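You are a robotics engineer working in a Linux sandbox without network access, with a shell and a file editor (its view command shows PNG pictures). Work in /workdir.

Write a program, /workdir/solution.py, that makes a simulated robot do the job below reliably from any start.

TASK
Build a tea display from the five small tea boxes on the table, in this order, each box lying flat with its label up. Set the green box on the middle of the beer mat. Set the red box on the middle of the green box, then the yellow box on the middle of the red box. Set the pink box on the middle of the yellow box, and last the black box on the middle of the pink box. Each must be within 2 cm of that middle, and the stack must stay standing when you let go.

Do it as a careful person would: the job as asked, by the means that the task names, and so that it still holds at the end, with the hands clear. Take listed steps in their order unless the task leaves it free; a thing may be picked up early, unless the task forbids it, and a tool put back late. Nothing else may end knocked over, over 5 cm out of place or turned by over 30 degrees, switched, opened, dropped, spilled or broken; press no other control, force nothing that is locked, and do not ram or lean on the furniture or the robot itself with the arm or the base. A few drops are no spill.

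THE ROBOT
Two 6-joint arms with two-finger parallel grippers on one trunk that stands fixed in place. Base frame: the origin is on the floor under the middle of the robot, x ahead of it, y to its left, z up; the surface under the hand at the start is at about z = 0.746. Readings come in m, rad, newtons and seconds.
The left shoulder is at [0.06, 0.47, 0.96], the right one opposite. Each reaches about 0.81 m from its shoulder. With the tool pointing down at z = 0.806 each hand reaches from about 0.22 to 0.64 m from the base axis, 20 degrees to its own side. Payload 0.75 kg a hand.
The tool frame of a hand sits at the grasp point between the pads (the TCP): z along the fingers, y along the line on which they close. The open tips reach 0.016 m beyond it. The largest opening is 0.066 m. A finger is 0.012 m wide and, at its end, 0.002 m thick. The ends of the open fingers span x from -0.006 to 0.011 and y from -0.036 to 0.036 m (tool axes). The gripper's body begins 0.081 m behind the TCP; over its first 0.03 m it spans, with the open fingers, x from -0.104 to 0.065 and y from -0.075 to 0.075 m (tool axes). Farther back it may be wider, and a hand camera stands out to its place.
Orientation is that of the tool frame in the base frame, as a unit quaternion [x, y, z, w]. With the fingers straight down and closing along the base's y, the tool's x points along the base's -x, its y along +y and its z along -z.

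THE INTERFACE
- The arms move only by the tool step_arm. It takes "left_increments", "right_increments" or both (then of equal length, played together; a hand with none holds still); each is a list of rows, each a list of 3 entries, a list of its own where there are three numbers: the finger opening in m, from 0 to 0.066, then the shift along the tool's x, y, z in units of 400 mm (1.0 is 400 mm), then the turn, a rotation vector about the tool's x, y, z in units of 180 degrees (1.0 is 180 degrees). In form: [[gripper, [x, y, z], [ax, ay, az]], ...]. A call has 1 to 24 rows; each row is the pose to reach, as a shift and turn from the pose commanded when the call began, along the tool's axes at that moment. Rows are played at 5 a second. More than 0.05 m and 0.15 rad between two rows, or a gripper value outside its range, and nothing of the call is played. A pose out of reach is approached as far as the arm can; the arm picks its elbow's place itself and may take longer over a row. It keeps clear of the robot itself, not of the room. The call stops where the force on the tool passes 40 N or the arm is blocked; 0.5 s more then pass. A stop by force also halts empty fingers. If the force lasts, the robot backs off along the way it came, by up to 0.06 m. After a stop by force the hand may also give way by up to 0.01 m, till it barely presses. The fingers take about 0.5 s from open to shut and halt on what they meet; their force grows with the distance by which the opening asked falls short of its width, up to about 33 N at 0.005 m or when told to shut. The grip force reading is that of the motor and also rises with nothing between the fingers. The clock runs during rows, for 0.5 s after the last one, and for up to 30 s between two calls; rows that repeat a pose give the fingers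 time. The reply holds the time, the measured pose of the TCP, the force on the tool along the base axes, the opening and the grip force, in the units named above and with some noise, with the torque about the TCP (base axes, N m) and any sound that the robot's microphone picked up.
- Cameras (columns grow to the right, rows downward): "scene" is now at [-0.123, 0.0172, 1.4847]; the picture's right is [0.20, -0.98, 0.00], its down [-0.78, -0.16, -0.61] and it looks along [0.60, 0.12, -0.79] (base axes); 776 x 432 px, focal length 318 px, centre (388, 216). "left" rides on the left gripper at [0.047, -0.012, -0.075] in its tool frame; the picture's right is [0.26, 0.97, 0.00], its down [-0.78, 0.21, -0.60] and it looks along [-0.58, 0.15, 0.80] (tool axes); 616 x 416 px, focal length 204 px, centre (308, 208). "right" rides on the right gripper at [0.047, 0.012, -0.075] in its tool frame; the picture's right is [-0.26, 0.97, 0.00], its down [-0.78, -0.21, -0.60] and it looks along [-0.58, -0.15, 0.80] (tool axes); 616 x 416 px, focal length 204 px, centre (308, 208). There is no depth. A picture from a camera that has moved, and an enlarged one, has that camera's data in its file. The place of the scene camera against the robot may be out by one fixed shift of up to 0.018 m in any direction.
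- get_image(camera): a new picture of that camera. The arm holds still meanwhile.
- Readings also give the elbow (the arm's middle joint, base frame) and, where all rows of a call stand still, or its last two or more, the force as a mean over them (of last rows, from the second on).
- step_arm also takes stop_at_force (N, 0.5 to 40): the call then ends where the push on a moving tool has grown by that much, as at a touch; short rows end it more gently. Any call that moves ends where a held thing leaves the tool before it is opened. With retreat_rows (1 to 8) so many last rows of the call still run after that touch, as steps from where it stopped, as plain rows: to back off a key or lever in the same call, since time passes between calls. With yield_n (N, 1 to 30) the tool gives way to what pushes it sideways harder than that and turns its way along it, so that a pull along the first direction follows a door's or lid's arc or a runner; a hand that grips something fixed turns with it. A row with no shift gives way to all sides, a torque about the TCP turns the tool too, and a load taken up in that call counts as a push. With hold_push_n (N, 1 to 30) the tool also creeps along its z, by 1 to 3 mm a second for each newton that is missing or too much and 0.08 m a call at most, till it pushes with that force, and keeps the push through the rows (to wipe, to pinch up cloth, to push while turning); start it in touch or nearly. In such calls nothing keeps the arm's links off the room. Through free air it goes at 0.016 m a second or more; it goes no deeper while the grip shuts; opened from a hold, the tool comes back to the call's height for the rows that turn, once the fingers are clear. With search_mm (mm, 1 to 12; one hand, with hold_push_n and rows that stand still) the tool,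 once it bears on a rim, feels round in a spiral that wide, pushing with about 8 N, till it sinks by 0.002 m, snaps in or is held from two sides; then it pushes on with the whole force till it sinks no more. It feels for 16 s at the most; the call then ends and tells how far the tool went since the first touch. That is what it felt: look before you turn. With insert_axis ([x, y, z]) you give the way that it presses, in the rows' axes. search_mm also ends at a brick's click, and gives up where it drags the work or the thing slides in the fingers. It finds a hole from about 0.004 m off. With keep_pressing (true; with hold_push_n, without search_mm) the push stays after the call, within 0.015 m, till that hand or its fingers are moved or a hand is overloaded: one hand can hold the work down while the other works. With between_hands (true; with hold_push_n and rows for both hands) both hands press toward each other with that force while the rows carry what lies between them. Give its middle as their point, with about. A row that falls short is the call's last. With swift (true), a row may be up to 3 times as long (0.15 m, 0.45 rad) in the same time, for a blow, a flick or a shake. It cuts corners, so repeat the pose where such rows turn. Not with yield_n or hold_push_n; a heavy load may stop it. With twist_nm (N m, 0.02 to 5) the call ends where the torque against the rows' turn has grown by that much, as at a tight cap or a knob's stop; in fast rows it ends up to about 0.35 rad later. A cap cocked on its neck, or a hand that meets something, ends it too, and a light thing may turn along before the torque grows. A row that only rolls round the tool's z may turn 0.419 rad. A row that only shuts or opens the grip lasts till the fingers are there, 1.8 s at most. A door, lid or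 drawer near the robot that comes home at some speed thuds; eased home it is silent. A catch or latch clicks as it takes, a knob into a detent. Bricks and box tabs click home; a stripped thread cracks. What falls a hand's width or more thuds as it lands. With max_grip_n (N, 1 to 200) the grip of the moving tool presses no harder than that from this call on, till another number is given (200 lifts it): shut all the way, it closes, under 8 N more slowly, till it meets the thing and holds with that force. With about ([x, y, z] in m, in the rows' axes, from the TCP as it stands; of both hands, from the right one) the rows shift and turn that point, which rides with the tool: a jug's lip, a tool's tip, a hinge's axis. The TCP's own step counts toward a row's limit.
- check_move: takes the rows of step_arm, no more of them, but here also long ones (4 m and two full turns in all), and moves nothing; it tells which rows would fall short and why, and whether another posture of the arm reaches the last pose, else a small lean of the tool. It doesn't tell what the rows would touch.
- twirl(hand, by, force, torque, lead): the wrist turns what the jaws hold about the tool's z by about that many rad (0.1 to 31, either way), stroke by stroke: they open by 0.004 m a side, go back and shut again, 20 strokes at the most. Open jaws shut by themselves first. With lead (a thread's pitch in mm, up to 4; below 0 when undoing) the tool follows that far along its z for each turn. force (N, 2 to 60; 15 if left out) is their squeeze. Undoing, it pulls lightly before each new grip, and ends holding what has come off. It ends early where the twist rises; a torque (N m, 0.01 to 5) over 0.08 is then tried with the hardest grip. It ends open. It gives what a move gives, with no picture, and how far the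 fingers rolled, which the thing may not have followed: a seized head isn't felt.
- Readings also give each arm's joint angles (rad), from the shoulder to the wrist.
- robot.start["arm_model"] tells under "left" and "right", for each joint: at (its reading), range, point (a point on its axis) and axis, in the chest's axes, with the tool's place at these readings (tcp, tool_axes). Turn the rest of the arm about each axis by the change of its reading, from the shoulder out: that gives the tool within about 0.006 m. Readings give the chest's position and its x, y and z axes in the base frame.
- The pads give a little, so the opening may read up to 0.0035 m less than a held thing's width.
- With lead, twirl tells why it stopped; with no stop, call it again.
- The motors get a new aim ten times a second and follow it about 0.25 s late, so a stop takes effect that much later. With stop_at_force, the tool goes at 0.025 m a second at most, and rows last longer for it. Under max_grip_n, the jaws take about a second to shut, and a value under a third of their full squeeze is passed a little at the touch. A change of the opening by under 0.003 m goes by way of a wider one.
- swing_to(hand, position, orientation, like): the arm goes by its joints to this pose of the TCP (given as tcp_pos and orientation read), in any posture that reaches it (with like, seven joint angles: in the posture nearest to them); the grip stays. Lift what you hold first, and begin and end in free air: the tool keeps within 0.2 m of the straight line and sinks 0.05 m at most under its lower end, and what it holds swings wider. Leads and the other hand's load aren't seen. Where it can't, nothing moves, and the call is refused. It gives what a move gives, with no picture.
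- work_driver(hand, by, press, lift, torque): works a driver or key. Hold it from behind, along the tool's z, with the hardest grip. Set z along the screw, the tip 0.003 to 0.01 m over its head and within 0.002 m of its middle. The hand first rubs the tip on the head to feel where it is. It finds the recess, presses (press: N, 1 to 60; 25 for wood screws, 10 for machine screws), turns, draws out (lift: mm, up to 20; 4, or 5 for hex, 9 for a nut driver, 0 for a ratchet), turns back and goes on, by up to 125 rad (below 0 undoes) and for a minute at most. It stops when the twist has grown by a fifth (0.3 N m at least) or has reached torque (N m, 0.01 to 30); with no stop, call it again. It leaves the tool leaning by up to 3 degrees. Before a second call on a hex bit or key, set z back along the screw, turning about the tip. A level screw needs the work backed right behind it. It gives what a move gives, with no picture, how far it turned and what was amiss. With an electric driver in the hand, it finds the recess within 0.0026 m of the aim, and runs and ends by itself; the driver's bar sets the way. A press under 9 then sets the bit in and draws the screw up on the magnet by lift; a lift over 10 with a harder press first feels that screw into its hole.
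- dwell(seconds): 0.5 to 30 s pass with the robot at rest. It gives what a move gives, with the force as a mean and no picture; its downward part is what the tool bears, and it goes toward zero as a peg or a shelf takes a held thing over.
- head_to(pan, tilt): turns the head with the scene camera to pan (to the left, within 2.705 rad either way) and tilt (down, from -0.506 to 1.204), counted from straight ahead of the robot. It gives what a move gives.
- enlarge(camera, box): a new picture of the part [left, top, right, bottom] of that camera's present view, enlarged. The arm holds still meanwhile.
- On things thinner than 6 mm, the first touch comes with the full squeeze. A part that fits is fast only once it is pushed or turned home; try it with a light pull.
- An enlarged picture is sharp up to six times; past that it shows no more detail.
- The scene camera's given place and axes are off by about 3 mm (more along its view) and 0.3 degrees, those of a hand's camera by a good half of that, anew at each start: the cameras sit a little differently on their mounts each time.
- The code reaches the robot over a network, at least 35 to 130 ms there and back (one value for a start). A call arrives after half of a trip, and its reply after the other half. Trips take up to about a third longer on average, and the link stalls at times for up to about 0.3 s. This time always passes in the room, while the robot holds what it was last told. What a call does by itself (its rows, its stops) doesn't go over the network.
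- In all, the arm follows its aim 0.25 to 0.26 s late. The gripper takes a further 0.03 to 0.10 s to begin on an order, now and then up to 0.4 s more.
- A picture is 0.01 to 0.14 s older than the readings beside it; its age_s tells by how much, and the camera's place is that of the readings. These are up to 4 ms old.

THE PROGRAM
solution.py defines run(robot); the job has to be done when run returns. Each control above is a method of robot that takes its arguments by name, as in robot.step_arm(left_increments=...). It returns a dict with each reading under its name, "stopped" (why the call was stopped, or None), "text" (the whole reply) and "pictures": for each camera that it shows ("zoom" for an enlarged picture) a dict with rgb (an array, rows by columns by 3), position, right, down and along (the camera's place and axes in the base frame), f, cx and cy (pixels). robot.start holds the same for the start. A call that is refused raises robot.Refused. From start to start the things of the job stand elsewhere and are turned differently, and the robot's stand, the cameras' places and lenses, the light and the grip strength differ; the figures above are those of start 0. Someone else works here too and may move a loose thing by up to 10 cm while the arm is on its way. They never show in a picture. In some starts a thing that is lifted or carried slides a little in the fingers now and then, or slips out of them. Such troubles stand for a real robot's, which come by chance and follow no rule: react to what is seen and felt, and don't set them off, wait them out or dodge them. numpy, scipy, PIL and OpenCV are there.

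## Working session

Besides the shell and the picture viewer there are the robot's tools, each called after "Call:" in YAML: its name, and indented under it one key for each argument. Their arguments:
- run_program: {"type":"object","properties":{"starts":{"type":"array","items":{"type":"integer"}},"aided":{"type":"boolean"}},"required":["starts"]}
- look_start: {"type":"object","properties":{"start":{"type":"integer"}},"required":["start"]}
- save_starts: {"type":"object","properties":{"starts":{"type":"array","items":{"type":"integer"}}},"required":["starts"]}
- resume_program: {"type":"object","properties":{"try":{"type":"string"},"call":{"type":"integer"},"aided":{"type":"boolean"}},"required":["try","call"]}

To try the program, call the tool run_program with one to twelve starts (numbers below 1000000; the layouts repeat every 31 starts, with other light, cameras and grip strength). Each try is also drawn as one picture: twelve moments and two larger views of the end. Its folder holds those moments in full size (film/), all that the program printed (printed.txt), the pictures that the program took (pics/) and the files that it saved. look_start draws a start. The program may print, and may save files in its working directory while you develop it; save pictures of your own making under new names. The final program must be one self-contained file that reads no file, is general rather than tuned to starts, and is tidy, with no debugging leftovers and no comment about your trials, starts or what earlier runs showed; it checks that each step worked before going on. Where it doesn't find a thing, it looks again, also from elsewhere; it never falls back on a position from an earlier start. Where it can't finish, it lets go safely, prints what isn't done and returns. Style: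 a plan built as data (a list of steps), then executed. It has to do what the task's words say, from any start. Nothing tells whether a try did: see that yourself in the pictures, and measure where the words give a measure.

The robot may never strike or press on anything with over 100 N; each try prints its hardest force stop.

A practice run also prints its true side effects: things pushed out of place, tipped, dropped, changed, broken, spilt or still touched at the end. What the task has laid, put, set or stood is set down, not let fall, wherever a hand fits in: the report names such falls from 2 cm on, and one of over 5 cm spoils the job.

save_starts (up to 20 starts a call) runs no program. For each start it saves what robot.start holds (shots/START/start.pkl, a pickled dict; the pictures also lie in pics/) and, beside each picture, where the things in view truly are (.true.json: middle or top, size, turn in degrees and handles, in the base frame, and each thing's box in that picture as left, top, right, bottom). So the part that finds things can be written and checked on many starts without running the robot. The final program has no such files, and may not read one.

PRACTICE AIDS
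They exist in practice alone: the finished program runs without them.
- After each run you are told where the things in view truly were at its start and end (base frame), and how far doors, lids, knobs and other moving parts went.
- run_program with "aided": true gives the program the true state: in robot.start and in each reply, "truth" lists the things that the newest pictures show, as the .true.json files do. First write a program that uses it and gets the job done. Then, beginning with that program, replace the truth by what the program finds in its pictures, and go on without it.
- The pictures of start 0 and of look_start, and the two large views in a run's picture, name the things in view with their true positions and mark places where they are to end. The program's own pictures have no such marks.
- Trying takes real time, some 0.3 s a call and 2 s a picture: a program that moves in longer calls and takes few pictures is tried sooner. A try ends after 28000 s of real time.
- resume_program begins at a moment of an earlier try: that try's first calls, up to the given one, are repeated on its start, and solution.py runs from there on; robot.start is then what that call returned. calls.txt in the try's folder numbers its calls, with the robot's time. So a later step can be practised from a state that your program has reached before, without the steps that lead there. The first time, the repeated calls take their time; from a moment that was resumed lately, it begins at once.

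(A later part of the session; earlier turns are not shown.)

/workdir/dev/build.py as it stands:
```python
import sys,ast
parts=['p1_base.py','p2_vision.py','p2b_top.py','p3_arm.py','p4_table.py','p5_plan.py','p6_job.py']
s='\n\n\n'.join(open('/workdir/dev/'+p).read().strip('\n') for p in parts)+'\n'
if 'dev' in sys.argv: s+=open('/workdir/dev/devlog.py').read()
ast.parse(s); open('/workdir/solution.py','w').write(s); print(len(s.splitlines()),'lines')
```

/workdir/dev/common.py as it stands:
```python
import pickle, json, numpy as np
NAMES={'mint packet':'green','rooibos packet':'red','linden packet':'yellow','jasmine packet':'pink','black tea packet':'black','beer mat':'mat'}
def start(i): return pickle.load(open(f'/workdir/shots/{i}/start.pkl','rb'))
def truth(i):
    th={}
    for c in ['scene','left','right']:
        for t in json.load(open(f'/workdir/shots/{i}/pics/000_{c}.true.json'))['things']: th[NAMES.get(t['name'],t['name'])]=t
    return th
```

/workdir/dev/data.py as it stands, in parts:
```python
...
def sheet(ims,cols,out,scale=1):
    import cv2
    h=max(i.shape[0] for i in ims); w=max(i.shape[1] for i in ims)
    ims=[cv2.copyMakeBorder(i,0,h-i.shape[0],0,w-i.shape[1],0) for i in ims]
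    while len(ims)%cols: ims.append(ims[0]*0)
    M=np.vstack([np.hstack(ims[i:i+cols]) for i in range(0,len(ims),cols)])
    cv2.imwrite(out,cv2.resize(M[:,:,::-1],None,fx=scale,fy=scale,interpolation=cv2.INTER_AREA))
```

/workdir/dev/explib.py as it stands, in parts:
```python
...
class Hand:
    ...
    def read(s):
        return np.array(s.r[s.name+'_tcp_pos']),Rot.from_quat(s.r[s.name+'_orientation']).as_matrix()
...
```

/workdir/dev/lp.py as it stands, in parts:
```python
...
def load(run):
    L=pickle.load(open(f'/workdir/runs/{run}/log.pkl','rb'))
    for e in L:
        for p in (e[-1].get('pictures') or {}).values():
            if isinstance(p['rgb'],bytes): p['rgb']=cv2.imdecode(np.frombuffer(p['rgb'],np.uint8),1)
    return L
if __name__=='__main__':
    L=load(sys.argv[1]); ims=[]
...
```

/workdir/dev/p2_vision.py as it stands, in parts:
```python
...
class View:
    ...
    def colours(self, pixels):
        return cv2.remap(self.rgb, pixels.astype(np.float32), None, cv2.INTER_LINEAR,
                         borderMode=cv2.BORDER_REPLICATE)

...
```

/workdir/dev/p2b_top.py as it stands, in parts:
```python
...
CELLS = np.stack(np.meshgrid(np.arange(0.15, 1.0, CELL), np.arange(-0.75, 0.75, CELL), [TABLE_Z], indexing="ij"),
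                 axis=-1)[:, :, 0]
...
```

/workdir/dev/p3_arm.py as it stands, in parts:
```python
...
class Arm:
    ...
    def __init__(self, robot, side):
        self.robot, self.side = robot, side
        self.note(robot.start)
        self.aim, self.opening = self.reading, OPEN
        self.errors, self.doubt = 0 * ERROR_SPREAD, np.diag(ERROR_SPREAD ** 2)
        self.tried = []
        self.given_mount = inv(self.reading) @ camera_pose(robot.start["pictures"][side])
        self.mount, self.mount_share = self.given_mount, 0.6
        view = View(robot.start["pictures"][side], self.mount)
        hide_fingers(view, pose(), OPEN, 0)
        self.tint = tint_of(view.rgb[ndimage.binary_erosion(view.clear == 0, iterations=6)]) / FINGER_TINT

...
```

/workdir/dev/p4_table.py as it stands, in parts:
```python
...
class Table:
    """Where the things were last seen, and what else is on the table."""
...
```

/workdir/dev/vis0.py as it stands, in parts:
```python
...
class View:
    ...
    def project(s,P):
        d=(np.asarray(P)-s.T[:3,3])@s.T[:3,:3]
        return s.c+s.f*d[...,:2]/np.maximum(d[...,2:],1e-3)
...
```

Call:
run_program:
  starts: [62,63,33,34,35,67,37,69,70,9,41,42]
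  aided: true

```text
start 62: the program ran to its end; ended at 11 s after 7 calls; force stops 0; side effects: none; picture: runs/017_start62/film.png
truly, at the start (base frame, m): mint packet middle [0.621, -0.241, 0.76], turned 29.0 degrees; beer mat middle [0.623, -0.12, 0.747], turned -24.0 degrees; rooibos packet middle [0.499, -0.085, 0.76], turned -122.0 degrees; linden packet middle [0.515, -0.282, 0.76], turned -31.0 degrees; jasmine packet middle [0.52, 0.077, 0.76], turned -130.0 degrees; black tea packet middle [0.402, -0.079, 0.76], turned -164.0 degrees
truly, at the end (base frame, m): mint packet middle [0.621, -0.241, 0.76], turned 29.0 degrees; beer mat middle [0.623, -0.12, 0.747], turned -24.0 degrees; rooibos packet middle [0.499, -0.085, 0.76], turned -122.0 degrees; linden packet middle [0.515, -0.282, 0.76], turned -31.0 degrees; jasmine packet middle [0.52, 0.077, 0.76], turned -130.0 degrees; black tea packet middle [0.402, -0.079, 0.76], turned -164.0 degrees

start 63: the program ran to its end; ended at 10 s after 7 calls; force stops 0; side effects: none; picture: runs/017_start63/film.png
truly, at the start (base frame, m): mint packet middle [0.618, -0.085, 0.76], turned 86.0 degrees; beer mat middle [0.464, 0.193, 0.747], turned -87.0 degrees; rooibos packet middle [0.589, 0.205, 0.76], turned 22.0 degrees; linden packet middle [0.456, -0.064, 0.76], turned 173.0 degrees; jasmine packet middle [0.345, 0.243, 0.76], turned 52.0 degrees; black tea packet middle [0.326, 0.091, 0.76], turned -63.0 degrees
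truly, at the end (base frame, m): mint packet middle [0.618, -0.085, 0.76], turned 86.0 degrees; beer mat middle [0.464, 0.193, 0.747], turned -87.0 degrees; rooibos packet middle [0.589, 0.205, 0.76], turned 22.0 degrees; linden packet middle [0.456, -0.064, 0.76], turned 173.0 degrees; jasmine packet middle [0.345, 0.243, 0.76], turned 52.0 degrees; black tea packet middle [0.326, 0.091, 0.76], turned -63.0 degrees

start 33: the program ran to its end; ended at 10 s after 7 calls; force stops 0; side effects: none; picture: runs/017_start33/film.png
truly, at the start (base frame, m): mint packet middle [0.643, -0.263, 0.76], turned -147.0 degrees; beer mat middle [0.597, -0.052, 0.747], turned 63.0 degrees; rooibos packet middle [0.596, 0.069, 0.76], turned -160.0 degrees; linden packet middle [0.429, -0.169, 0.76], turned -49.0 degrees; jasmine packet middle [0.379, 0.071, 0.76], turned -26.0 degrees; black tea packet middle [0.399, -0.058, 0.76], turned 171.0 degrees
truly, at the end (base frame, m): mint packet middle [0.643, -0.263, 0.76], turned -147.0 degrees; beer mat middle [0.597, -0.052, 0.747], turned 63.0 degrees; rooibos packet middle [0.596, 0.069, 0.76], turned -160.0 degrees; linden packet middle [0.429, -0.169, 0.76], turned -49.0 degrees; jasmine packet middle [0.379, 0.071, 0.76], turned -26.0 degrees; black tea packet middle [0.399, -0.058, 0.76], turned 171.0 degrees

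start 34: the program ran to its end; ended at 11 s after 7 calls; force stops 0; side effects: none; picture: runs/017_start34/film.png
truly, at the start (base frame, m): mint packet middle [0.516, -0.306, 0.76], turned -152.0 degrees; beer mat middle [0.525, -0.021, 0.747], turned -63.0 degrees; rooibos packet middle [0.653, 0.175, 0.76], turned -173.0 degrees; linden packet middle [0.388, -0.157, 0.76], turned -109.0 degrees; jasmine packet middle [0.407, 0.224, 0.76], turned 121.0 degrees; black tea packet middle [0.318, 0.057, 0.76], turned 23.0 degrees
truly, at the end (base frame, m): mint packet middle [0.516, -0.306, 0.76], turned -152.0 degrees; beer mat middle [0.525, -0.021, 0.747], turned -63.0 degrees; rooibos packet middle [0.653, 0.175, 0.76], turned -173.0 degrees; linden packet middle [0.388, -0.157, 0.76], turned -109.0 degrees; jasmine packet middle [0.407, 0.224, 0.76], turned 121.0 degrees; black tea packet middle [0.318, 0.057, 0.76], turned 23.0 degrees

start 35: the program ran to its end; ended at 20 s after 14 calls; force stops 0; side effects: none; picture: runs/017_start35/film.png
truly, at the start (base frame, m): mint packet middle [0.586, 0.091, 0.76], turned -83.0 degrees; beer mat middle [0.398, 0.218, 0.747], turned -1.0 degrees; rooibos packet middle [0.544, 0.347, 0.76], turned 83.0 degrees; linden packet middle [0.354, -0.078, 0.76], turned 45.0 degrees; jasmine packet middle [0.354, 0.362, 0.76], turned 58.0 degrees; black tea packet middle [0.266, 0.216, 0.76], turned -27.0 degrees
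truly, at the end (base frame, m): mint packet middle [0.586, 0.091, 0.76], turned -83.0 degrees; beer mat middle [0.398, 0.218, 0.747], turned -1.0 degrees; rooibos packet middle [0.544, 0.347, 0.76], turned 83.0 degrees; linden packet middle [0.354, -0.078, 0.76], turned 45.0 degrees; jasmine packet middle [0.354, 0.362, 0.76], turned 58.0 degrees; black tea packet middle [0.266, 0.216, 0.76], turned -27.0 degrees
['red', 'pink']

start 67: the program ran to its end; ended at 11 s after 7 calls; force stops 0; side effects: none; picture: runs/017_start67/film.png
truly, at the start (base frame, m): mint packet middle [0.639, -0.126, 0.76], turned -165.0 degrees; beer mat middle [0.649, 0.095, 0.747], turned 177.0 degrees; rooibos packet middle [0.649, 0.205, 0.76], turned -46.0 degrees; linden packet middle [0.431, -0.232, 0.76], turned 158.0 degrees; jasmine packet middle [0.464, 0.192, 0.76], turned 97.0 degrees; black tea packet middle [0.401, 0.034, 0.76], turned -38.0 degrees
truly, at the end (base frame, m): mint packet middle [0.639, -0.126, 0.76], turned -165.0 degrees; beer mat middle [0.649, 0.095, 0.747], turned 177.0 degrees; rooibos packet middle [0.649, 0.205, 0.76], turned -46.0 degrees; linden packet middle [0.431, -0.232, 0.76], turned 158.0 degrees; jasmine packet middle [0.464, 0.192, 0.76], turned 97.0 degrees; black tea packet middle [0.401, 0.034, 0.76], turned -38.0 degrees

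start 37: the program ran to its end; ended at 11 s after 7 calls; force stops 0; side effects: none; picture: runs/017_start37/film.png
truly, at the start (base frame, m): mint packet middle [0.637, -0.11, 0.76], turned -174.0 degrees; beer mat middle [0.63, 0.083, 0.747], turned 160.0 degrees; rooibos packet middle [0.652, 0.255, 0.76], turned 108.0 degrees; linden packet middle [0.339, -0.094, 0.76], turned -155.0 degrees; jasmine packet middle [0.445, 0.302, 0.76], turned 122.0 degrees; black tea packet middle [0.352, 0.119, 0.76], turned 125.0 degrees; table menu middle [0.82, 0.262, 0.816], turned -90.0 degrees; salt cellar middle [0.84, 0.142, 0.785], turned 90.0 degrees
truly, at the end (base frame, m): mint packet middle [0.637, -0.11, 0.76], turned -174.0 degrees; beer mat middle [0.63, 0.083, 0.747], turned 160.0 degrees; rooibos packet middle [0.652, 0.255, 0.76], turned 108.0 degrees; linden packet middle [0.339, -0.094, 0.76], turned -155.0 degrees; jasmine packet middle [0.445, 0.302, 0.76], turned 122.0 degrees; black tea packet middle [0.352, 0.119, 0.76], turned 125.0 degrees

start 69: the program ran to its end; ended at 12 s after 7 calls; force stops 0; side effects: none; picture: runs/017_start69/film.png
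truly, at the start (base frame, m): mint packet middle [0.567, -0.279, 0.76], turned 107.0 degrees; beer mat middle [0.571, 0.027, 0.747], turned 8.0 degrees; rooibos packet middle [0.669, 0.135, 0.76], turned -94.0 degrees; linden packet middle [0.502, -0.116, 0.76], turned 129.0 degrees; jasmine packet middle [0.377, 0.176, 0.76], turned -130.0 degrees; black tea packet middle [0.374, 0.043, 0.76], turned -11.0 degrees
truly, at the end (base frame, m): mint packet middle [0.567, -0.279, 0.76], turned 107.0 degrees; beer mat middle [0.571, 0.027, 0.747], turned 8.0 degrees; rooibos packet middle [0.669, 0.135, 0.76], turned -94.0 degrees; linden packet middle [0.502, -0.116, 0.76], turned 129.0 degrees; jasmine packet middle [0.377, 0.176, 0.76], turned -130.0 degrees; black tea packet middle [0.374, 0.043, 0.76], turned -11.0 degrees

start 70: the program ran to its end; ended at 12 s after 7 calls; force stops 0; side effects: none; picture: runs/017_start70/film.png
truly, at the start (base frame, m): mint packet middle [0.414, -0.438, 0.76], turned -31.0 degrees; beer mat middle [0.295, -0.353, 0.747], turned -44.0 degrees; rooibos packet middle [0.601, -0.113, 0.76], turned -130.0 degrees; linden packet middle [0.244, -0.254, 0.76], turned -38.0 degrees; jasmine packet middle [0.413, 0.031, 0.76], turned -105.0 degrees; black tea packet middle [0.3, -0.17, 0.76], turned -171.0 degrees; pepper pot middle [0.564, -0.482, 0.785], turned 45.0 degrees; salt cellar middle [0.6, -0.447, 0.785], turned 45.0 degrees; table menu middle [0.67, -0.348, 0.816], turned -135.0 degrees
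truly, at the end (base frame, m): mint packet middle [0.414, -0.438, 0.76], turned -31.0 degrees; beer mat middle [0.295, -0.353, 0.747], turned -44.0 degrees; rooibos packet middle [0.601, -0.113, 0.76], turned -130.0 degrees; linden packet middle [0.244, -0.254, 0.76], turned -38.0 degrees; jasmine packet middle [0.413, 0.031, 0.76], turned -105.0 degrees; black tea packet middle [0.3, -0.17, 0.76], turned -171.0 degrees; pepper pot middle [0.564, -0.482, 0.785], turned 45.0 degrees; salt cellar middle [0.6, -0.447, 0.785], turned 45.0 degrees

start 9: the program ran to its end; ended at 11 s after 7 calls; force stops 0; side effects: none; picture: runs/017_start9/film.png
truly, at the start (base frame, m): mint packet middle [0.591, 0.084, 0.76], turned -91.0 degrees; beer mat middle [0.467, 0.163, 0.747], turned 60.0 degrees; rooibos packet middle [0.613, 0.311, 0.76], turned 154.0 degrees; linden packet middle [0.359, -0.04, 0.76], turned 32.0 degrees; jasmine packet middle [0.428, 0.372, 0.76], turned 86.0 degrees; black tea packet middle [0.256, 0.216, 0.76], turned 51.0 degrees
truly, at the end (base frame, m): mint packet middle [0.591, 0.084, 0.76], turned -91.0 degrees; beer mat middle [0.467, 0.163, 0.747], turned 60.0 degrees; rooibos packet middle [0.613, 0.311, 0.76], turned 154.0 degrees; linden packet middle [0.359, -0.04, 0.76], turned 32.0 degrees; jasmine packet middle [0.428, 0.372, 0.76], turned 86.0 degrees; black tea packet middle [0.256, 0.216, 0.76], turned 51.0 degrees

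start 41: the program ran to its end; ended at 9 s after 7 calls; force stops 0; side effects: none; picture: runs/017_start41/film.png
truly, at the start (base frame, m): mint packet middle [0.583, -0.031, 0.76], turned 61.0 degrees; beer mat middle [0.628, 0.166, 0.747], turned 88.0 degrees; rooibos packet middle [0.691, 0.332, 0.76], turned -2.0 degrees; linden packet middle [0.422, 0.112, 0.76], turned 92.0 degrees; jasmine packet middle [0.486, 0.313, 0.76], turned -161.0 degrees; black tea packet middle [0.258, 0.217, 0.76], turned -96.0 degrees
truly, at the end (base frame, m): mint packet middle [0.583, -0.031, 0.76], turned 61.0 degrees; beer mat middle [0.628, 0.166, 0.747], turned 88.0 degrees; rooibos packet middle [0.691, 0.332, 0.76], turned -2.0 degrees; linden packet middle [0.422, 0.112, 0.76], turned 92.0 degrees; jasmine packet middle [0.486, 0.313, 0.76], turned -161.0 degrees; black tea packet middle [0.258, 0.217, 0.76], turned -96.0 degrees

start 42: the program ran to its end; ended at 9 s after 7 calls; force stops 0; side effects: none; picture: runs/017_start42/film.png
truly, at the start (base frame, m): mint packet middle [0.637, -0.085, 0.76], turned 99.0 degrees; beer mat middle [0.602, 0.081, 0.747], turned 67.0 degrees; rooibos packet middle [0.631, 0.385, 0.76], turned -172.0 degrees; linden packet middle [0.521, -0.047, 0.76], turned 126.0 degrees; jasmine packet middle [0.369, 0.22, 0.76], turned -78.0 degrees; black tea packet middle [0.358, 0.02, 0.76], turned 23.0 degrees
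truly, at the end (base frame, m): mint packet middle [0.637, -0.085, 0.76], turned 99.0 degrees; beer mat middle [0.602, 0.081, 0.747], turned 67.0 degrees; rooibos packet middle [0.631, 0.385, 0.76], turned -172.0 degrees; linden packet middle [0.521, -0.047, 0.76], turned 126.0 degrees; jasmine packet middle [0.369, 0.22, 0.76], turned -78.0 degrees; black tea packet middle [0.358, 0.02, 0.76], turned 23.0 degrees
```

Call:
run_program:
  starts: [74,13,76,46,16,48,18,50,82,21,53,85]
  aided: true

```text
start 74: the program ran to its end; ended at 10 s after 7 calls; force stops 0; side effects: none; picture: runs/018_start74/film.png
truly, at the start (base frame, m): mint packet middle [0.604, -0.06, 0.76], turned 57.0 degrees; beer mat middle [0.629, 0.125, 0.747], turned -24.0 degrees; rooibos packet middle [0.469, 0.221, 0.76], turned 111.0 degrees; linden packet middle [0.405, -0.05, 0.76], turned -6.0 degrees; jasmine packet middle [0.332, 0.249, 0.76], turned 42.0 degrees; black tea packet middle [0.395, 0.051, 0.76], turned 54.0 degrees; table menu middle [0.77, 0.274, 0.816], turned -90.0 degrees
truly, at the end (base frame, m): mint packet middle [0.604, -0.06, 0.76], turned 57.0 degrees; beer mat middle [0.629, 0.125, 0.747], turned -24.0 degrees; rooibos packet middle [0.469, 0.221, 0.76], turned 111.0 degrees; linden packet middle [0.405, -0.05, 0.76], turned -6.0 degrees; jasmine packet middle [0.332, 0.249, 0.76], turned 42.0 degrees; black tea packet middle [0.395, 0.051, 0.76], turned 54.0 degrees

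start 13: the program ran to its end; ended at 10 s after 7 calls; force stops 0; side effects: none; picture: runs/018_start13/film.png
truly, at the start (base frame, m): mint packet middle [0.636, -0.086, 0.76], turned -66.0 degrees; beer mat middle [0.448, 0.125, 0.747], turned 2.0 degrees; rooibos packet middle [0.591, 0.058, 0.76], turned 143.0 degrees; linden packet middle [0.449, -0.289, 0.76], turned 86.0 degrees; jasmine packet middle [0.466, 0.247, 0.76], turned 105.0 degrees; black tea packet middle [0.372, -0.047, 0.76], turned 21.0 degrees; table menu middle [0.79, 0.14, 0.816], turned -90.0 degrees
truly, at the end (base frame, m): mint packet middle [0.636, -0.086, 0.76], turned -66.0 degrees; beer mat middle [0.448, 0.125, 0.747], turned 2.0 degrees; rooibos packet middle [0.591, 0.058, 0.76], turned 143.0 degrees; linden packet middle [0.449, -0.289, 0.76], turned 86.0 degrees; jasmine packet middle [0.466, 0.247, 0.76], turned 105.0 degrees; black tea packet middle [0.372, -0.047, 0.76], turned 21.0 degrees

start 76: the program ran to its end; ended at 12 s after 7 calls; force stops 0; side effects: none; picture: runs/018_start76/film.png
truly, at the start (base frame, m): mint packet middle [0.554, -0.011, 0.76], turned -140.0 degrees; beer mat middle [0.583, 0.142, 0.747], turned -69.0 degrees; rooibos packet middle [0.66, 0.242, 0.76], turned 5.0 degrees; linden packet middle [0.354, -0.022, 0.76], turned 39.0 degrees; jasmine packet middle [0.34, 0.222, 0.76], turned 42.0 degrees; black tea packet middle [0.454, 0.096, 0.76], turned 50.0 degrees
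truly, at the end (base frame, m): mint packet middle [0.554, -0.011, 0.76], turned -140.0 degrees; beer mat middle [0.583, 0.142, 0.747], turned -69.0 degrees; rooibos packet middle [0.66, 0.242, 0.76], turned 5.0 degrees; linden packet middle [0.354, -0.022, 0.76], turned 39.0 degrees; jasmine packet middle [0.34, 0.222, 0.76], turned 42.0 degrees; black tea packet middle [0.454, 0.096, 0.76], turned 50.0 degrees

start 46: the program ran to its end; ended at 11 s after 7 calls; force stops 0; side effects: none; picture: runs/018_start46/film.png
truly, at the start (base frame, m): mint packet middle [0.542, -0.009, 0.76], turned 114.0 degrees; beer mat middle [0.385, 0.12, 0.747], turned 77.0 degrees; rooibos packet middle [0.519, 0.155, 0.76], turned 44.0 degrees; linden packet middle [0.436, -0.113, 0.76], turned -175.0 degrees; jasmine packet middle [0.328, 0.355, 0.76], turned -137.0 degrees; black tea packet middle [0.265, 0.131, 0.76], turned -139.0 degrees; table menu middle [0.683, 0.24, 0.816], turned -90.0 degrees; salt cellar middle [0.703, 0.12, 0.785], turned 90.0 degrees; pepper pot middle [0.703, 0.07, 0.785], turned 90.0 degrees
truly, at the end (base frame, m): mint packet middle [0.542, -0.009, 0.76], turned 114.0 degrees; beer mat middle [0.385, 0.12, 0.747], turned 77.0 degrees; rooibos packet middle [0.519, 0.155, 0.76], turned 44.0 degrees; linden packet middle [0.436, -0.113, 0.76], turned -175.0 degrees; jasmine packet middle [0.328, 0.355, 0.76], turned -137.0 degrees; black tea packet middle [0.265, 0.131, 0.76], turned -139.0 degrees

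start 16: the program ran to its end; ended at 11 s after 7 calls; force stops 0; side effects: none; picture: runs/018_start16/film.png
truly, at the start (base frame, m): mint packet middle [0.651, -0.184, 0.76], turned -5.0 degrees; beer mat middle [0.555, -0.008, 0.747], turned 96.0 degrees; rooibos packet middle [0.591, 0.203, 0.76], turned 105.0 degrees; linden packet middle [0.369, -0.128, 0.76], turned -5.0 degrees; jasmine packet middle [0.528, 0.097, 0.76], turned -80.0 degrees; black tea packet middle [0.386, -0.021, 0.76], turned 166.0 degrees
truly, at the end (base frame, m): mint packet middle [0.651, -0.184, 0.76], turned -5.0 degrees; beer mat middle [0.555, -0.008, 0.747], turned 96.0 degrees; rooibos packet middle [0.591, 0.203, 0.76], turned 105.0 degrees; linden packet middle [0.369, -0.128, 0.76], turned -5.0 degrees; jasmine packet middle [0.528, 0.097, 0.76], turned -80.0 degrees; black tea packet middle [0.386, -0.021, 0.76], turned 166.0 degrees

start 48: the program ran to its end; ended at 10 s after 7 calls; force stops 0; side effects: none; picture: runs/018_start48/film.png
truly, at the start (base frame, m): mint packet middle [0.527, 0.279, 0.76], turned 0.0 degrees; beer mat middle [0.496, 0.05, 0.747], turned -24.0 degrees; rooibos packet middle [0.454, -0.075, 0.76], turned 150.0 degrees; linden packet middle [0.749, 0.327, 0.76], turned 111.0 degrees; jasmine packet middle [0.657, -0.176, 0.76], turned -143.0 degrees; black tea packet middle [0.635, 0.062, 0.76], turned 166.0 degrees; table menu middle [0.309, -0.09, 0.816], turned 90.0 degrees; salt cellar middle [0.289, 0.03, 0.785], turned -90.0 degrees; pepper pot middle [0.289, 0.08, 0.785], turned -90.0 degrees
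truly, at the end (base frame, m): mint packet middle [0.527, 0.279, 0.76], turned 0.0 degrees; beer mat middle [0.496, 0.05, 0.747], turned -24.0 degrees; rooibos packet middle [0.454, -0.075, 0.76], turned 150.0 degrees; linden packet middle [0.749, 0.327, 0.76], turned 111.0 degrees; jasmine packet middle [0.657, -0.176, 0.76], turned -143.0 degrees; black tea packet middle [0.635, 0.062, 0.76], turned 166.0 degrees

start 18: the program ran to its end; ended at 9 s after 7 calls; force stops 0; side effects: none; picture: runs/018_start18/film.png
truly, at the start (base frame, m): mint packet middle [0.654, -0.115, 0.76], turned 65.0 degrees; beer mat middle [0.596, 0.058, 0.747], turned -89.0 degrees; rooibos packet middle [0.553, 0.222, 0.76], turned 72.0 degrees; linden packet middle [0.471, -0.075, 0.76], turned -50.0 degrees; jasmine packet middle [0.365, 0.268, 0.76], turned 88.0 degrees; black tea packet middle [0.317, 0.157, 0.76], turned -29.0 degrees
truly, at the end (base frame, m): mint packet middle [0.654, -0.115, 0.76], turned 65.0 degrees; beer mat middle [0.596, 0.058, 0.747], turned -89.0 degrees; rooibos packet middle [0.553, 0.222, 0.76], turned 72.0 degrees; linden packet middle [0.471, -0.075, 0.76], turned -50.0 degrees; jasmine packet middle [0.365, 0.268, 0.76], turned 88.0 degrees; black tea packet middle [0.317, 0.157, 0.76], turned -29.0 degrees

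start 50: the program ran to its end; ended at 11 s after 7 calls; force stops 0; side effects: none; picture: runs/018_start50/film.png
truly, at the start (base frame, m): mint packet middle [0.511, -0.202, 0.76], turned -149.0 degrees; beer mat middle [0.564, -0.058, 0.747], turned 119.0 degrees; rooibos packet middle [0.486, 0.172, 0.76], turned -78.0 degrees; linden packet middle [0.394, -0.198, 0.76], turned -66.0 degrees; jasmine packet middle [0.34, 0.117, 0.76], turned 72.0 degrees; black tea packet middle [0.42, -0.017, 0.76], turned 130.0 degrees
truly, at the end (base frame, m): mint packet middle [0.511, -0.202, 0.76], turned -149.0 degrees; beer mat middle [0.564, -0.058, 0.747], turned 119.0 degrees; rooibos packet middle [0.486, 0.172, 0.76], turned -78.0 degrees; linden packet middle [0.394, -0.198, 0.76], turned -66.0 degrees; jasmine packet middle [0.34, 0.117, 0.76], turned 72.0 degrees; black tea packet middle [0.42, -0.017, 0.76], turned 130.0 degrees

start 82: the program ran to its end; ended at 10 s after 7 calls; force stops 0; side effects: none; picture: runs/018_start82/film.png
truly, at the start (base frame, m): mint packet middle [0.703, -0.263, 0.76], turned 3.0 degrees; beer mat middle [0.555, -0.025, 0.747], turned 163.0 degrees; rooibos packet middle [0.505, 0.131, 0.76], turned -149.0 degrees; linden packet middle [0.392, -0.19, 0.76], turned -115.0 degrees; jasmine packet middle [0.367, 0.196, 0.76], turned -7.0 degrees; black tea packet middle [0.333, -0.002, 0.76], turned 49.0 degrees
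truly, at the end (base frame, m): mint packet middle [0.703, -0.263, 0.76], turned 3.0 degrees; beer mat middle [0.555, -0.025, 0.747], turned 163.0 degrees; rooibos packet middle [0.505, 0.131, 0.76], turned -149.0 degrees; linden packet middle [0.392, -0.19, 0.76], turned -115.0 degrees; jasmine packet middle [0.367, 0.196, 0.76], turned -7.0 degrees; black tea packet middle [0.333, -0.002, 0.76], turned 49.0 degrees

start 21: the program ran to its end; ended at 10 s after 7 calls; force stops 0; side effects: none; picture: runs/018_start21/film.png
truly, at the start (base frame, m): mint packet middle [0.584, -0.164, 0.76], turned -102.0 degrees; beer mat middle [0.6, 0.116, 0.747], turned -179.0 degrees; rooibos packet middle [0.51, 0.25, 0.76], turned -16.0 degrees; linden packet middle [0.465, 0.053, 0.76], turned -54.0 degrees; jasmine packet middle [0.437, 0.153, 0.76], turned 171.0 degrees; black tea packet middle [0.326, 0.098, 0.76], turned -127.0 degrees
truly, at the end (base frame, m): mint packet middle [0.584, -0.164, 0.76], turned -102.0 degrees; beer mat middle [0.6, 0.116, 0.747], turned -179.0 degrees; rooibos packet middle [0.51, 0.25, 0.76], turned -16.0 degrees; linden packet middle [0.465, 0.053, 0.76], turned -54.0 degrees; jasmine packet middle [0.437, 0.153, 0.76], turned 171.0 degrees; black tea packet middle [0.326, 0.098, 0.76], turned -127.0 degrees

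start 53: the program ran to its end; ended at 9 s after 7 calls; force stops 0; side effects: none; picture: runs/018_start53/film.png
truly, at the start (base frame, m): mint packet middle [0.547, -0.062, 0.76], turned -152.0 degrees; beer mat middle [0.638, 0.077, 0.747], turned -113.0 degrees; rooibos packet middle [0.609, 0.287, 0.76], turned -158.0 degrees; linden packet middle [0.421, -0.157, 0.76], turned -14.0 degrees; jasmine packet middle [0.363, 0.293, 0.76], turned -176.0 degrees; black tea packet middle [0.38, 0.132, 0.76], turned 101.0 degrees
truly, at the end (base frame, m): mint packet middle [0.547, -0.062, 0.76], turned -152.0 degrees; beer mat middle [0.638, 0.077, 0.747], turned -113.0 degrees; rooibos packet middle [0.609, 0.287, 0.76], turned -158.0 degrees; linden packet middle [0.421, -0.157, 0.76], turned -14.0 degrees; jasmine packet middle [0.363, 0.293, 0.76], turned -176.0 degrees; black tea packet middle [0.38, 0.132, 0.76], turned 101.0 degrees

start 85: the program ran to its end; ended at 10 s after 7 calls; force stops 0; side effects: none; picture: runs/018_start85/film.png
truly, at the start (base frame, m): mint packet middle [0.694, -0.282, 0.76], turned 86.0 degrees; beer mat middle [0.6, -0.038, 0.747], turned -155.0 degrees; rooibos packet middle [0.557, 0.095, 0.76], turned -26.0 degrees; linden packet middle [0.489, -0.318, 0.76], turned 56.0 degrees; jasmine packet middle [0.436, -0.089, 0.76], turned -24.0 degrees; black tea packet middle [0.431, -0.179, 0.76], turned 89.0 degrees
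truly, at the end (base frame, m): mint packet middle [0.694, -0.282, 0.76], turned 86.0 degrees; beer mat middle [0.6, -0.038, 0.747], turned -155.0 degrees; rooibos packet middle [0.557, 0.095, 0.76], turned -26.0 degrees; linden packet middle [0.489, -0.318, 0.76], turned 56.0 degrees; jasmine packet middle [0.436, -0.089, 0.76], turned -24.0 degrees; black tea packet middle [0.431, -0.179, 0.76], turned 89.0 degrees
```

Call:
run_program:
  starts: [86,56,88,58,90,91,61]
  aided: true

```text
start 86: the program ran to its end; ended at 10 s after 7 calls; force stops 0; side effects: none; picture: runs/019_start86/film.png
truly, at the start (base frame, m): mint packet middle [0.555, -0.042, 0.76], turned -90.0 degrees; beer mat middle [0.594, 0.129, 0.747], turned -171.0 degrees; rooibos packet middle [0.657, 0.247, 0.76], turned 25.0 degrees; linden packet middle [0.347, -0.024, 0.76], turned 91.0 degrees; jasmine packet middle [0.449, 0.312, 0.76], turned -76.0 degrees; black tea packet middle [0.419, 0.108, 0.76], turned 109.0 degrees; table menu middle [0.82, 0.252, 0.816], turned -90.0 degrees
truly, at the end (base frame, m): mint packet middle [0.555, -0.042, 0.76], turned -90.0 degrees; beer mat middle [0.594, 0.129, 0.747], turned -171.0 degrees; rooibos packet middle [0.657, 0.247, 0.76], turned 25.0 degrees; linden packet middle [0.347, -0.024, 0.76], turned 91.0 degrees; jasmine packet middle [0.449, 0.312, 0.76], turned -76.0 degrees; black tea packet middle [0.419, 0.108, 0.76], turned 109.0 degrees

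start 56: the program ran to its end; ended at 10 s after 7 calls; force stops 0; side effects: none; picture: runs/019_start56/film.png
truly, at the start (base frame, m): mint packet middle [0.64, -0.1, 0.76], turned 23.0 degrees; beer mat middle [0.604, 0.101, 0.747], turned -40.0 degrees; rooibos packet middle [0.475, 0.348, 0.76], turned -82.0 degrees; linden packet middle [0.385, -0.128, 0.76], turned 5.0 degrees; jasmine packet middle [0.444, 0.127, 0.76], turned 105.0 degrees; black tea packet middle [0.332, 0.13, 0.76], turned 119.0 degrees
truly, at the end (base frame, m): mint packet middle [0.64, -0.1, 0.76], turned 23.0 degrees; beer mat middle [0.604, 0.101, 0.747], turned -40.0 degrees; rooibos packet middle [0.475, 0.348, 0.76], turned -82.0 degrees; linden packet middle [0.385, -0.128, 0.76], turned 5.0 degrees; jasmine packet middle [0.444, 0.127, 0.76], turned 105.0 degrees; black tea packet middle [0.332, 0.13, 0.76], turned 119.0 degrees

start 88: the program ran to its end; ended at 11 s after 7 calls; force stops 0; side effects: none; picture: runs/019_start88/film.png
truly, at the start (base frame, m): mint packet middle [0.69, -0.203, 0.76], turned -139.0 degrees; beer mat middle [0.495, -0.015, 0.747], turned -121.0 degrees; rooibos packet middle [0.491, 0.125, 0.76], turned 48.0 degrees; linden packet middle [0.372, -0.132, 0.76], turned 53.0 degrees; jasmine packet middle [0.516, 0.23, 0.76], turned -93.0 degrees; black tea packet middle [0.327, 0.033, 0.76], turned 16.0 degrees
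truly, at the end (base frame, m): mint packet middle [0.69, -0.203, 0.76], turned -139.0 degrees; beer mat middle [0.495, -0.015, 0.747], turned -121.0 degrees; rooibos packet middle [0.491, 0.125, 0.76], turned 48.0 degrees; linden packet middle [0.372, -0.132, 0.76], turned 53.0 degrees; jasmine packet middle [0.516, 0.23, 0.76], turned -93.0 degrees; black tea packet middle [0.327, 0.033, 0.76], turned 16.0 degrees

start 58: the program ran to its end; ended at 11 s after 7 calls; force stops 0; side effects: none; picture: runs/019_start58/film.png
truly, at the start (base frame, m): mint packet middle [0.491, -0.001, 0.76], turned 114.0 degrees; beer mat middle [0.509, 0.194, 0.747], turned -147.0 degrees; rooibos packet middle [0.545, 0.313, 0.76], turned -91.0 degrees; linden packet middle [0.395, -0.151, 0.76], turned 20.0 degrees; jasmine packet middle [0.263, 0.303, 0.76], turned 3.0 degrees; black tea packet middle [0.251, 0.053, 0.76], turned 74.0 degrees; table menu middle [0.696, 0.24, 0.816], turned -90.0 degrees
truly, at the end (base frame, m): mint packet middle [0.491, -0.001, 0.76], turned 114.0 degrees; beer mat middle [0.509, 0.194, 0.747], turned -147.0 degrees; rooibos packet middle [0.545, 0.313, 0.76], turned -91.0 degrees; linden packet middle [0.395, -0.151, 0.76], turned 20.0 degrees; jasmine packet middle [0.263, 0.303, 0.76], turned 3.0 degrees; black tea packet middle [0.251, 0.053, 0.76], turned 74.0 degrees

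start 90: the program ran to its end; ended at 11 s after 7 calls; force stops 0; side effects: none; picture: runs/019_start90/film.png
truly, at the start (base frame, m): mint packet middle [0.672, -0.147, 0.76], turned 143.0 degrees; beer mat middle [0.504, -0.014, 0.747], turned 63.0 degrees; rooibos packet middle [0.646, 0.176, 0.76], turned 31.0 degrees; linden packet middle [0.362, -0.103, 0.76], turned 143.0 degrees; jasmine packet middle [0.351, 0.247, 0.76], turned -148.0 degrees; black tea packet middle [0.336, 0.153, 0.76], turned -84.0 degrees
truly, at the end (base frame, m): mint packet middle [0.672, -0.147, 0.76], turned 143.0 degrees; beer mat middle [0.504, -0.014, 0.747], turned 63.0 degrees; rooibos packet middle [0.646, 0.176, 0.76], turned 31.0 degrees; linden packet middle [0.362, -0.103, 0.76], turned 143.0 degrees; jasmine packet middle [0.351, 0.247, 0.76], turned -148.0 degrees; black tea packet middle [0.336, 0.153, 0.76], turned -84.0 degrees

start 91: the program ran to its end; ended at 11 s after 7 calls; force stops 0; side effects: none; picture: runs/019_start91/film.png
truly, at the start (base frame, m): mint packet middle [0.489, -0.215, 0.76], turned -13.0 degrees; beer mat middle [0.605, 0.101, 0.747], turned -102.0 degrees; rooibos packet middle [0.609, 0.241, 0.76], turned 88.0 degrees; linden packet middle [0.384, -0.12, 0.76], turned -179.0 degrees; jasmine packet middle [0.45, 0.292, 0.76], turned 142.0 degrees; black tea packet middle [0.364, -0.031, 0.76], turned 74.0 degrees; table menu middle [0.794, 0.14, 0.816], turned -90.0 degrees
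truly, at the end (base frame, m): mint packet middle [0.489, -0.215, 0.76], turned -13.0 degrees; beer mat middle [0.605, 0.101, 0.747], turned -102.0 degrees; rooibos packet middle [0.609, 0.241, 0.76], turned 88.0 degrees; linden packet middle [0.384, -0.12, 0.76], turned -179.0 degrees; jasmine packet middle [0.45, 0.292, 0.76], turned 142.0 degrees; black tea packet middle [0.364, -0.031, 0.76], turned 74.0 degrees

start 61: the program ran to its end; ended at 11 s after 7 calls; force stops 0; side effects: none; picture: runs/019_start61/film.png
truly, at the start (base frame, m): mint packet middle [0.503, -0.261, 0.76], turned -11.0 degrees; beer mat middle [0.48, -0.15, 0.747], turned 90.0 degrees; rooibos packet middle [0.578, -0.051, 0.76], turned -166.0 degrees; linden packet middle [0.252, -0.294, 0.76], turned -162.0 degrees; jasmine packet middle [0.391, 0.057, 0.76], turned -175.0 degrees; black tea packet middle [0.391, -0.193, 0.76], turned 21.0 degrees
truly, at the end (base frame, m): mint packet middle [0.503, -0.261, 0.76], turned -11.0 degrees; beer mat middle [0.48, -0.15, 0.747], turned 90.0 degrees; rooibos packet middle [0.578, -0.051, 0.76], turned -166.0 degrees; linden packet middle [0.252, -0.294, 0.76], turned -162.0 degrees; jasmine packet middle [0.391, 0.057, 0.76], turned -175.0 degrees; black tea packet middle [0.391, -0.193, 0.76], turned 21.0 degrees
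```

```bash
cd /workdir/dev && python3 build.py && cat > heads.py <<'E'
from cs import *
import glob,os
from common import NAMES
for f in ('p2b_top.py','p3_arm.py','p4_table.py','p5_plan.py'): exec(open(f).read())
def heads():
    for r in sorted(glob.glob('../runs/01[789]_*'),key=lambda r:int(r.split('start')[1])%31):
        r=os.path.basename(r); L=load(r)
        class Rb: start=L[0][2]
        tb=Table(Rb); Z=[x[2] for x in L if x[0]=='enlarge']
        T={NAMES.get(t['name'],t['name']):t for x in L for t in x[2].get('truth') or []}
        yield r,Rb,tb,Z,T
if __name__=='__main__':
    ims=[]
    for r,Rb,tb,Z,T in heads():
        v=View(Z[0]['pictures']['zoom'],tint=tb.tint); im=v.colours(v.project(CELLS)).astype(np.uint8)[::-1,::-1].copy()
        cv2.putText(im,r[9:],(5,15),0,.5,(0,255,255),1); ims.append(im)
        if r.endswith('35'): cv2.imwrite('b.png',np.hstack([Z[0]['pictures']['zoom']['rgb'],v.rgb.astype(np.uint8)])[...,::-1])
    sheet(ims,5,'a.png',1)
E
python3 heads.py
```

```text
1175 lines
```

Call:
run_program:
  starts: [14]

```text
start 14: the program ran to its end; ended at 48 s after 29 calls; force stops 0; side effects: none; picture: runs/020_start14/film.png
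truly, at the start (base frame, m): mint packet middle [0.554, -0.011, 0.76], turned -140.0 degrees; beer mat middle [0.583, 0.142, 0.747], turned -69.0 degrees; rooibos packet middle [0.66, 0.242, 0.76], turned 5.0 degrees; linden packet middle [0.354, -0.022, 0.76], turned 39.0 degrees; jasmine packet middle [0.34, 0.222, 0.76], turned 42.0 degrees; black tea packet middle [0.454, 0.096, 0.76], turned 50.0 degrees
truly, at the end (base frame, m): mint packet middle [0.583, 0.14, 0.763], turned -64.0 degrees; beer mat middle [0.584, 0.141, 0.747], turned -69.0 degrees; rooibos packet middle [0.66, 0.242, 0.76], turned 5.0 degrees; linden packet middle [0.354, -0.022, 0.76], turned 39.0 degrees; jasmine packet middle [0.34, 0.222, 0.76], turned 42.0 degrees; black tea packet middle [0.454, 0.096, 0.76], turned 50.0 degrees
Not done: red onto green
Not done: yellow onto red
Not done: pink onto yellow
Not done: black onto pink
```

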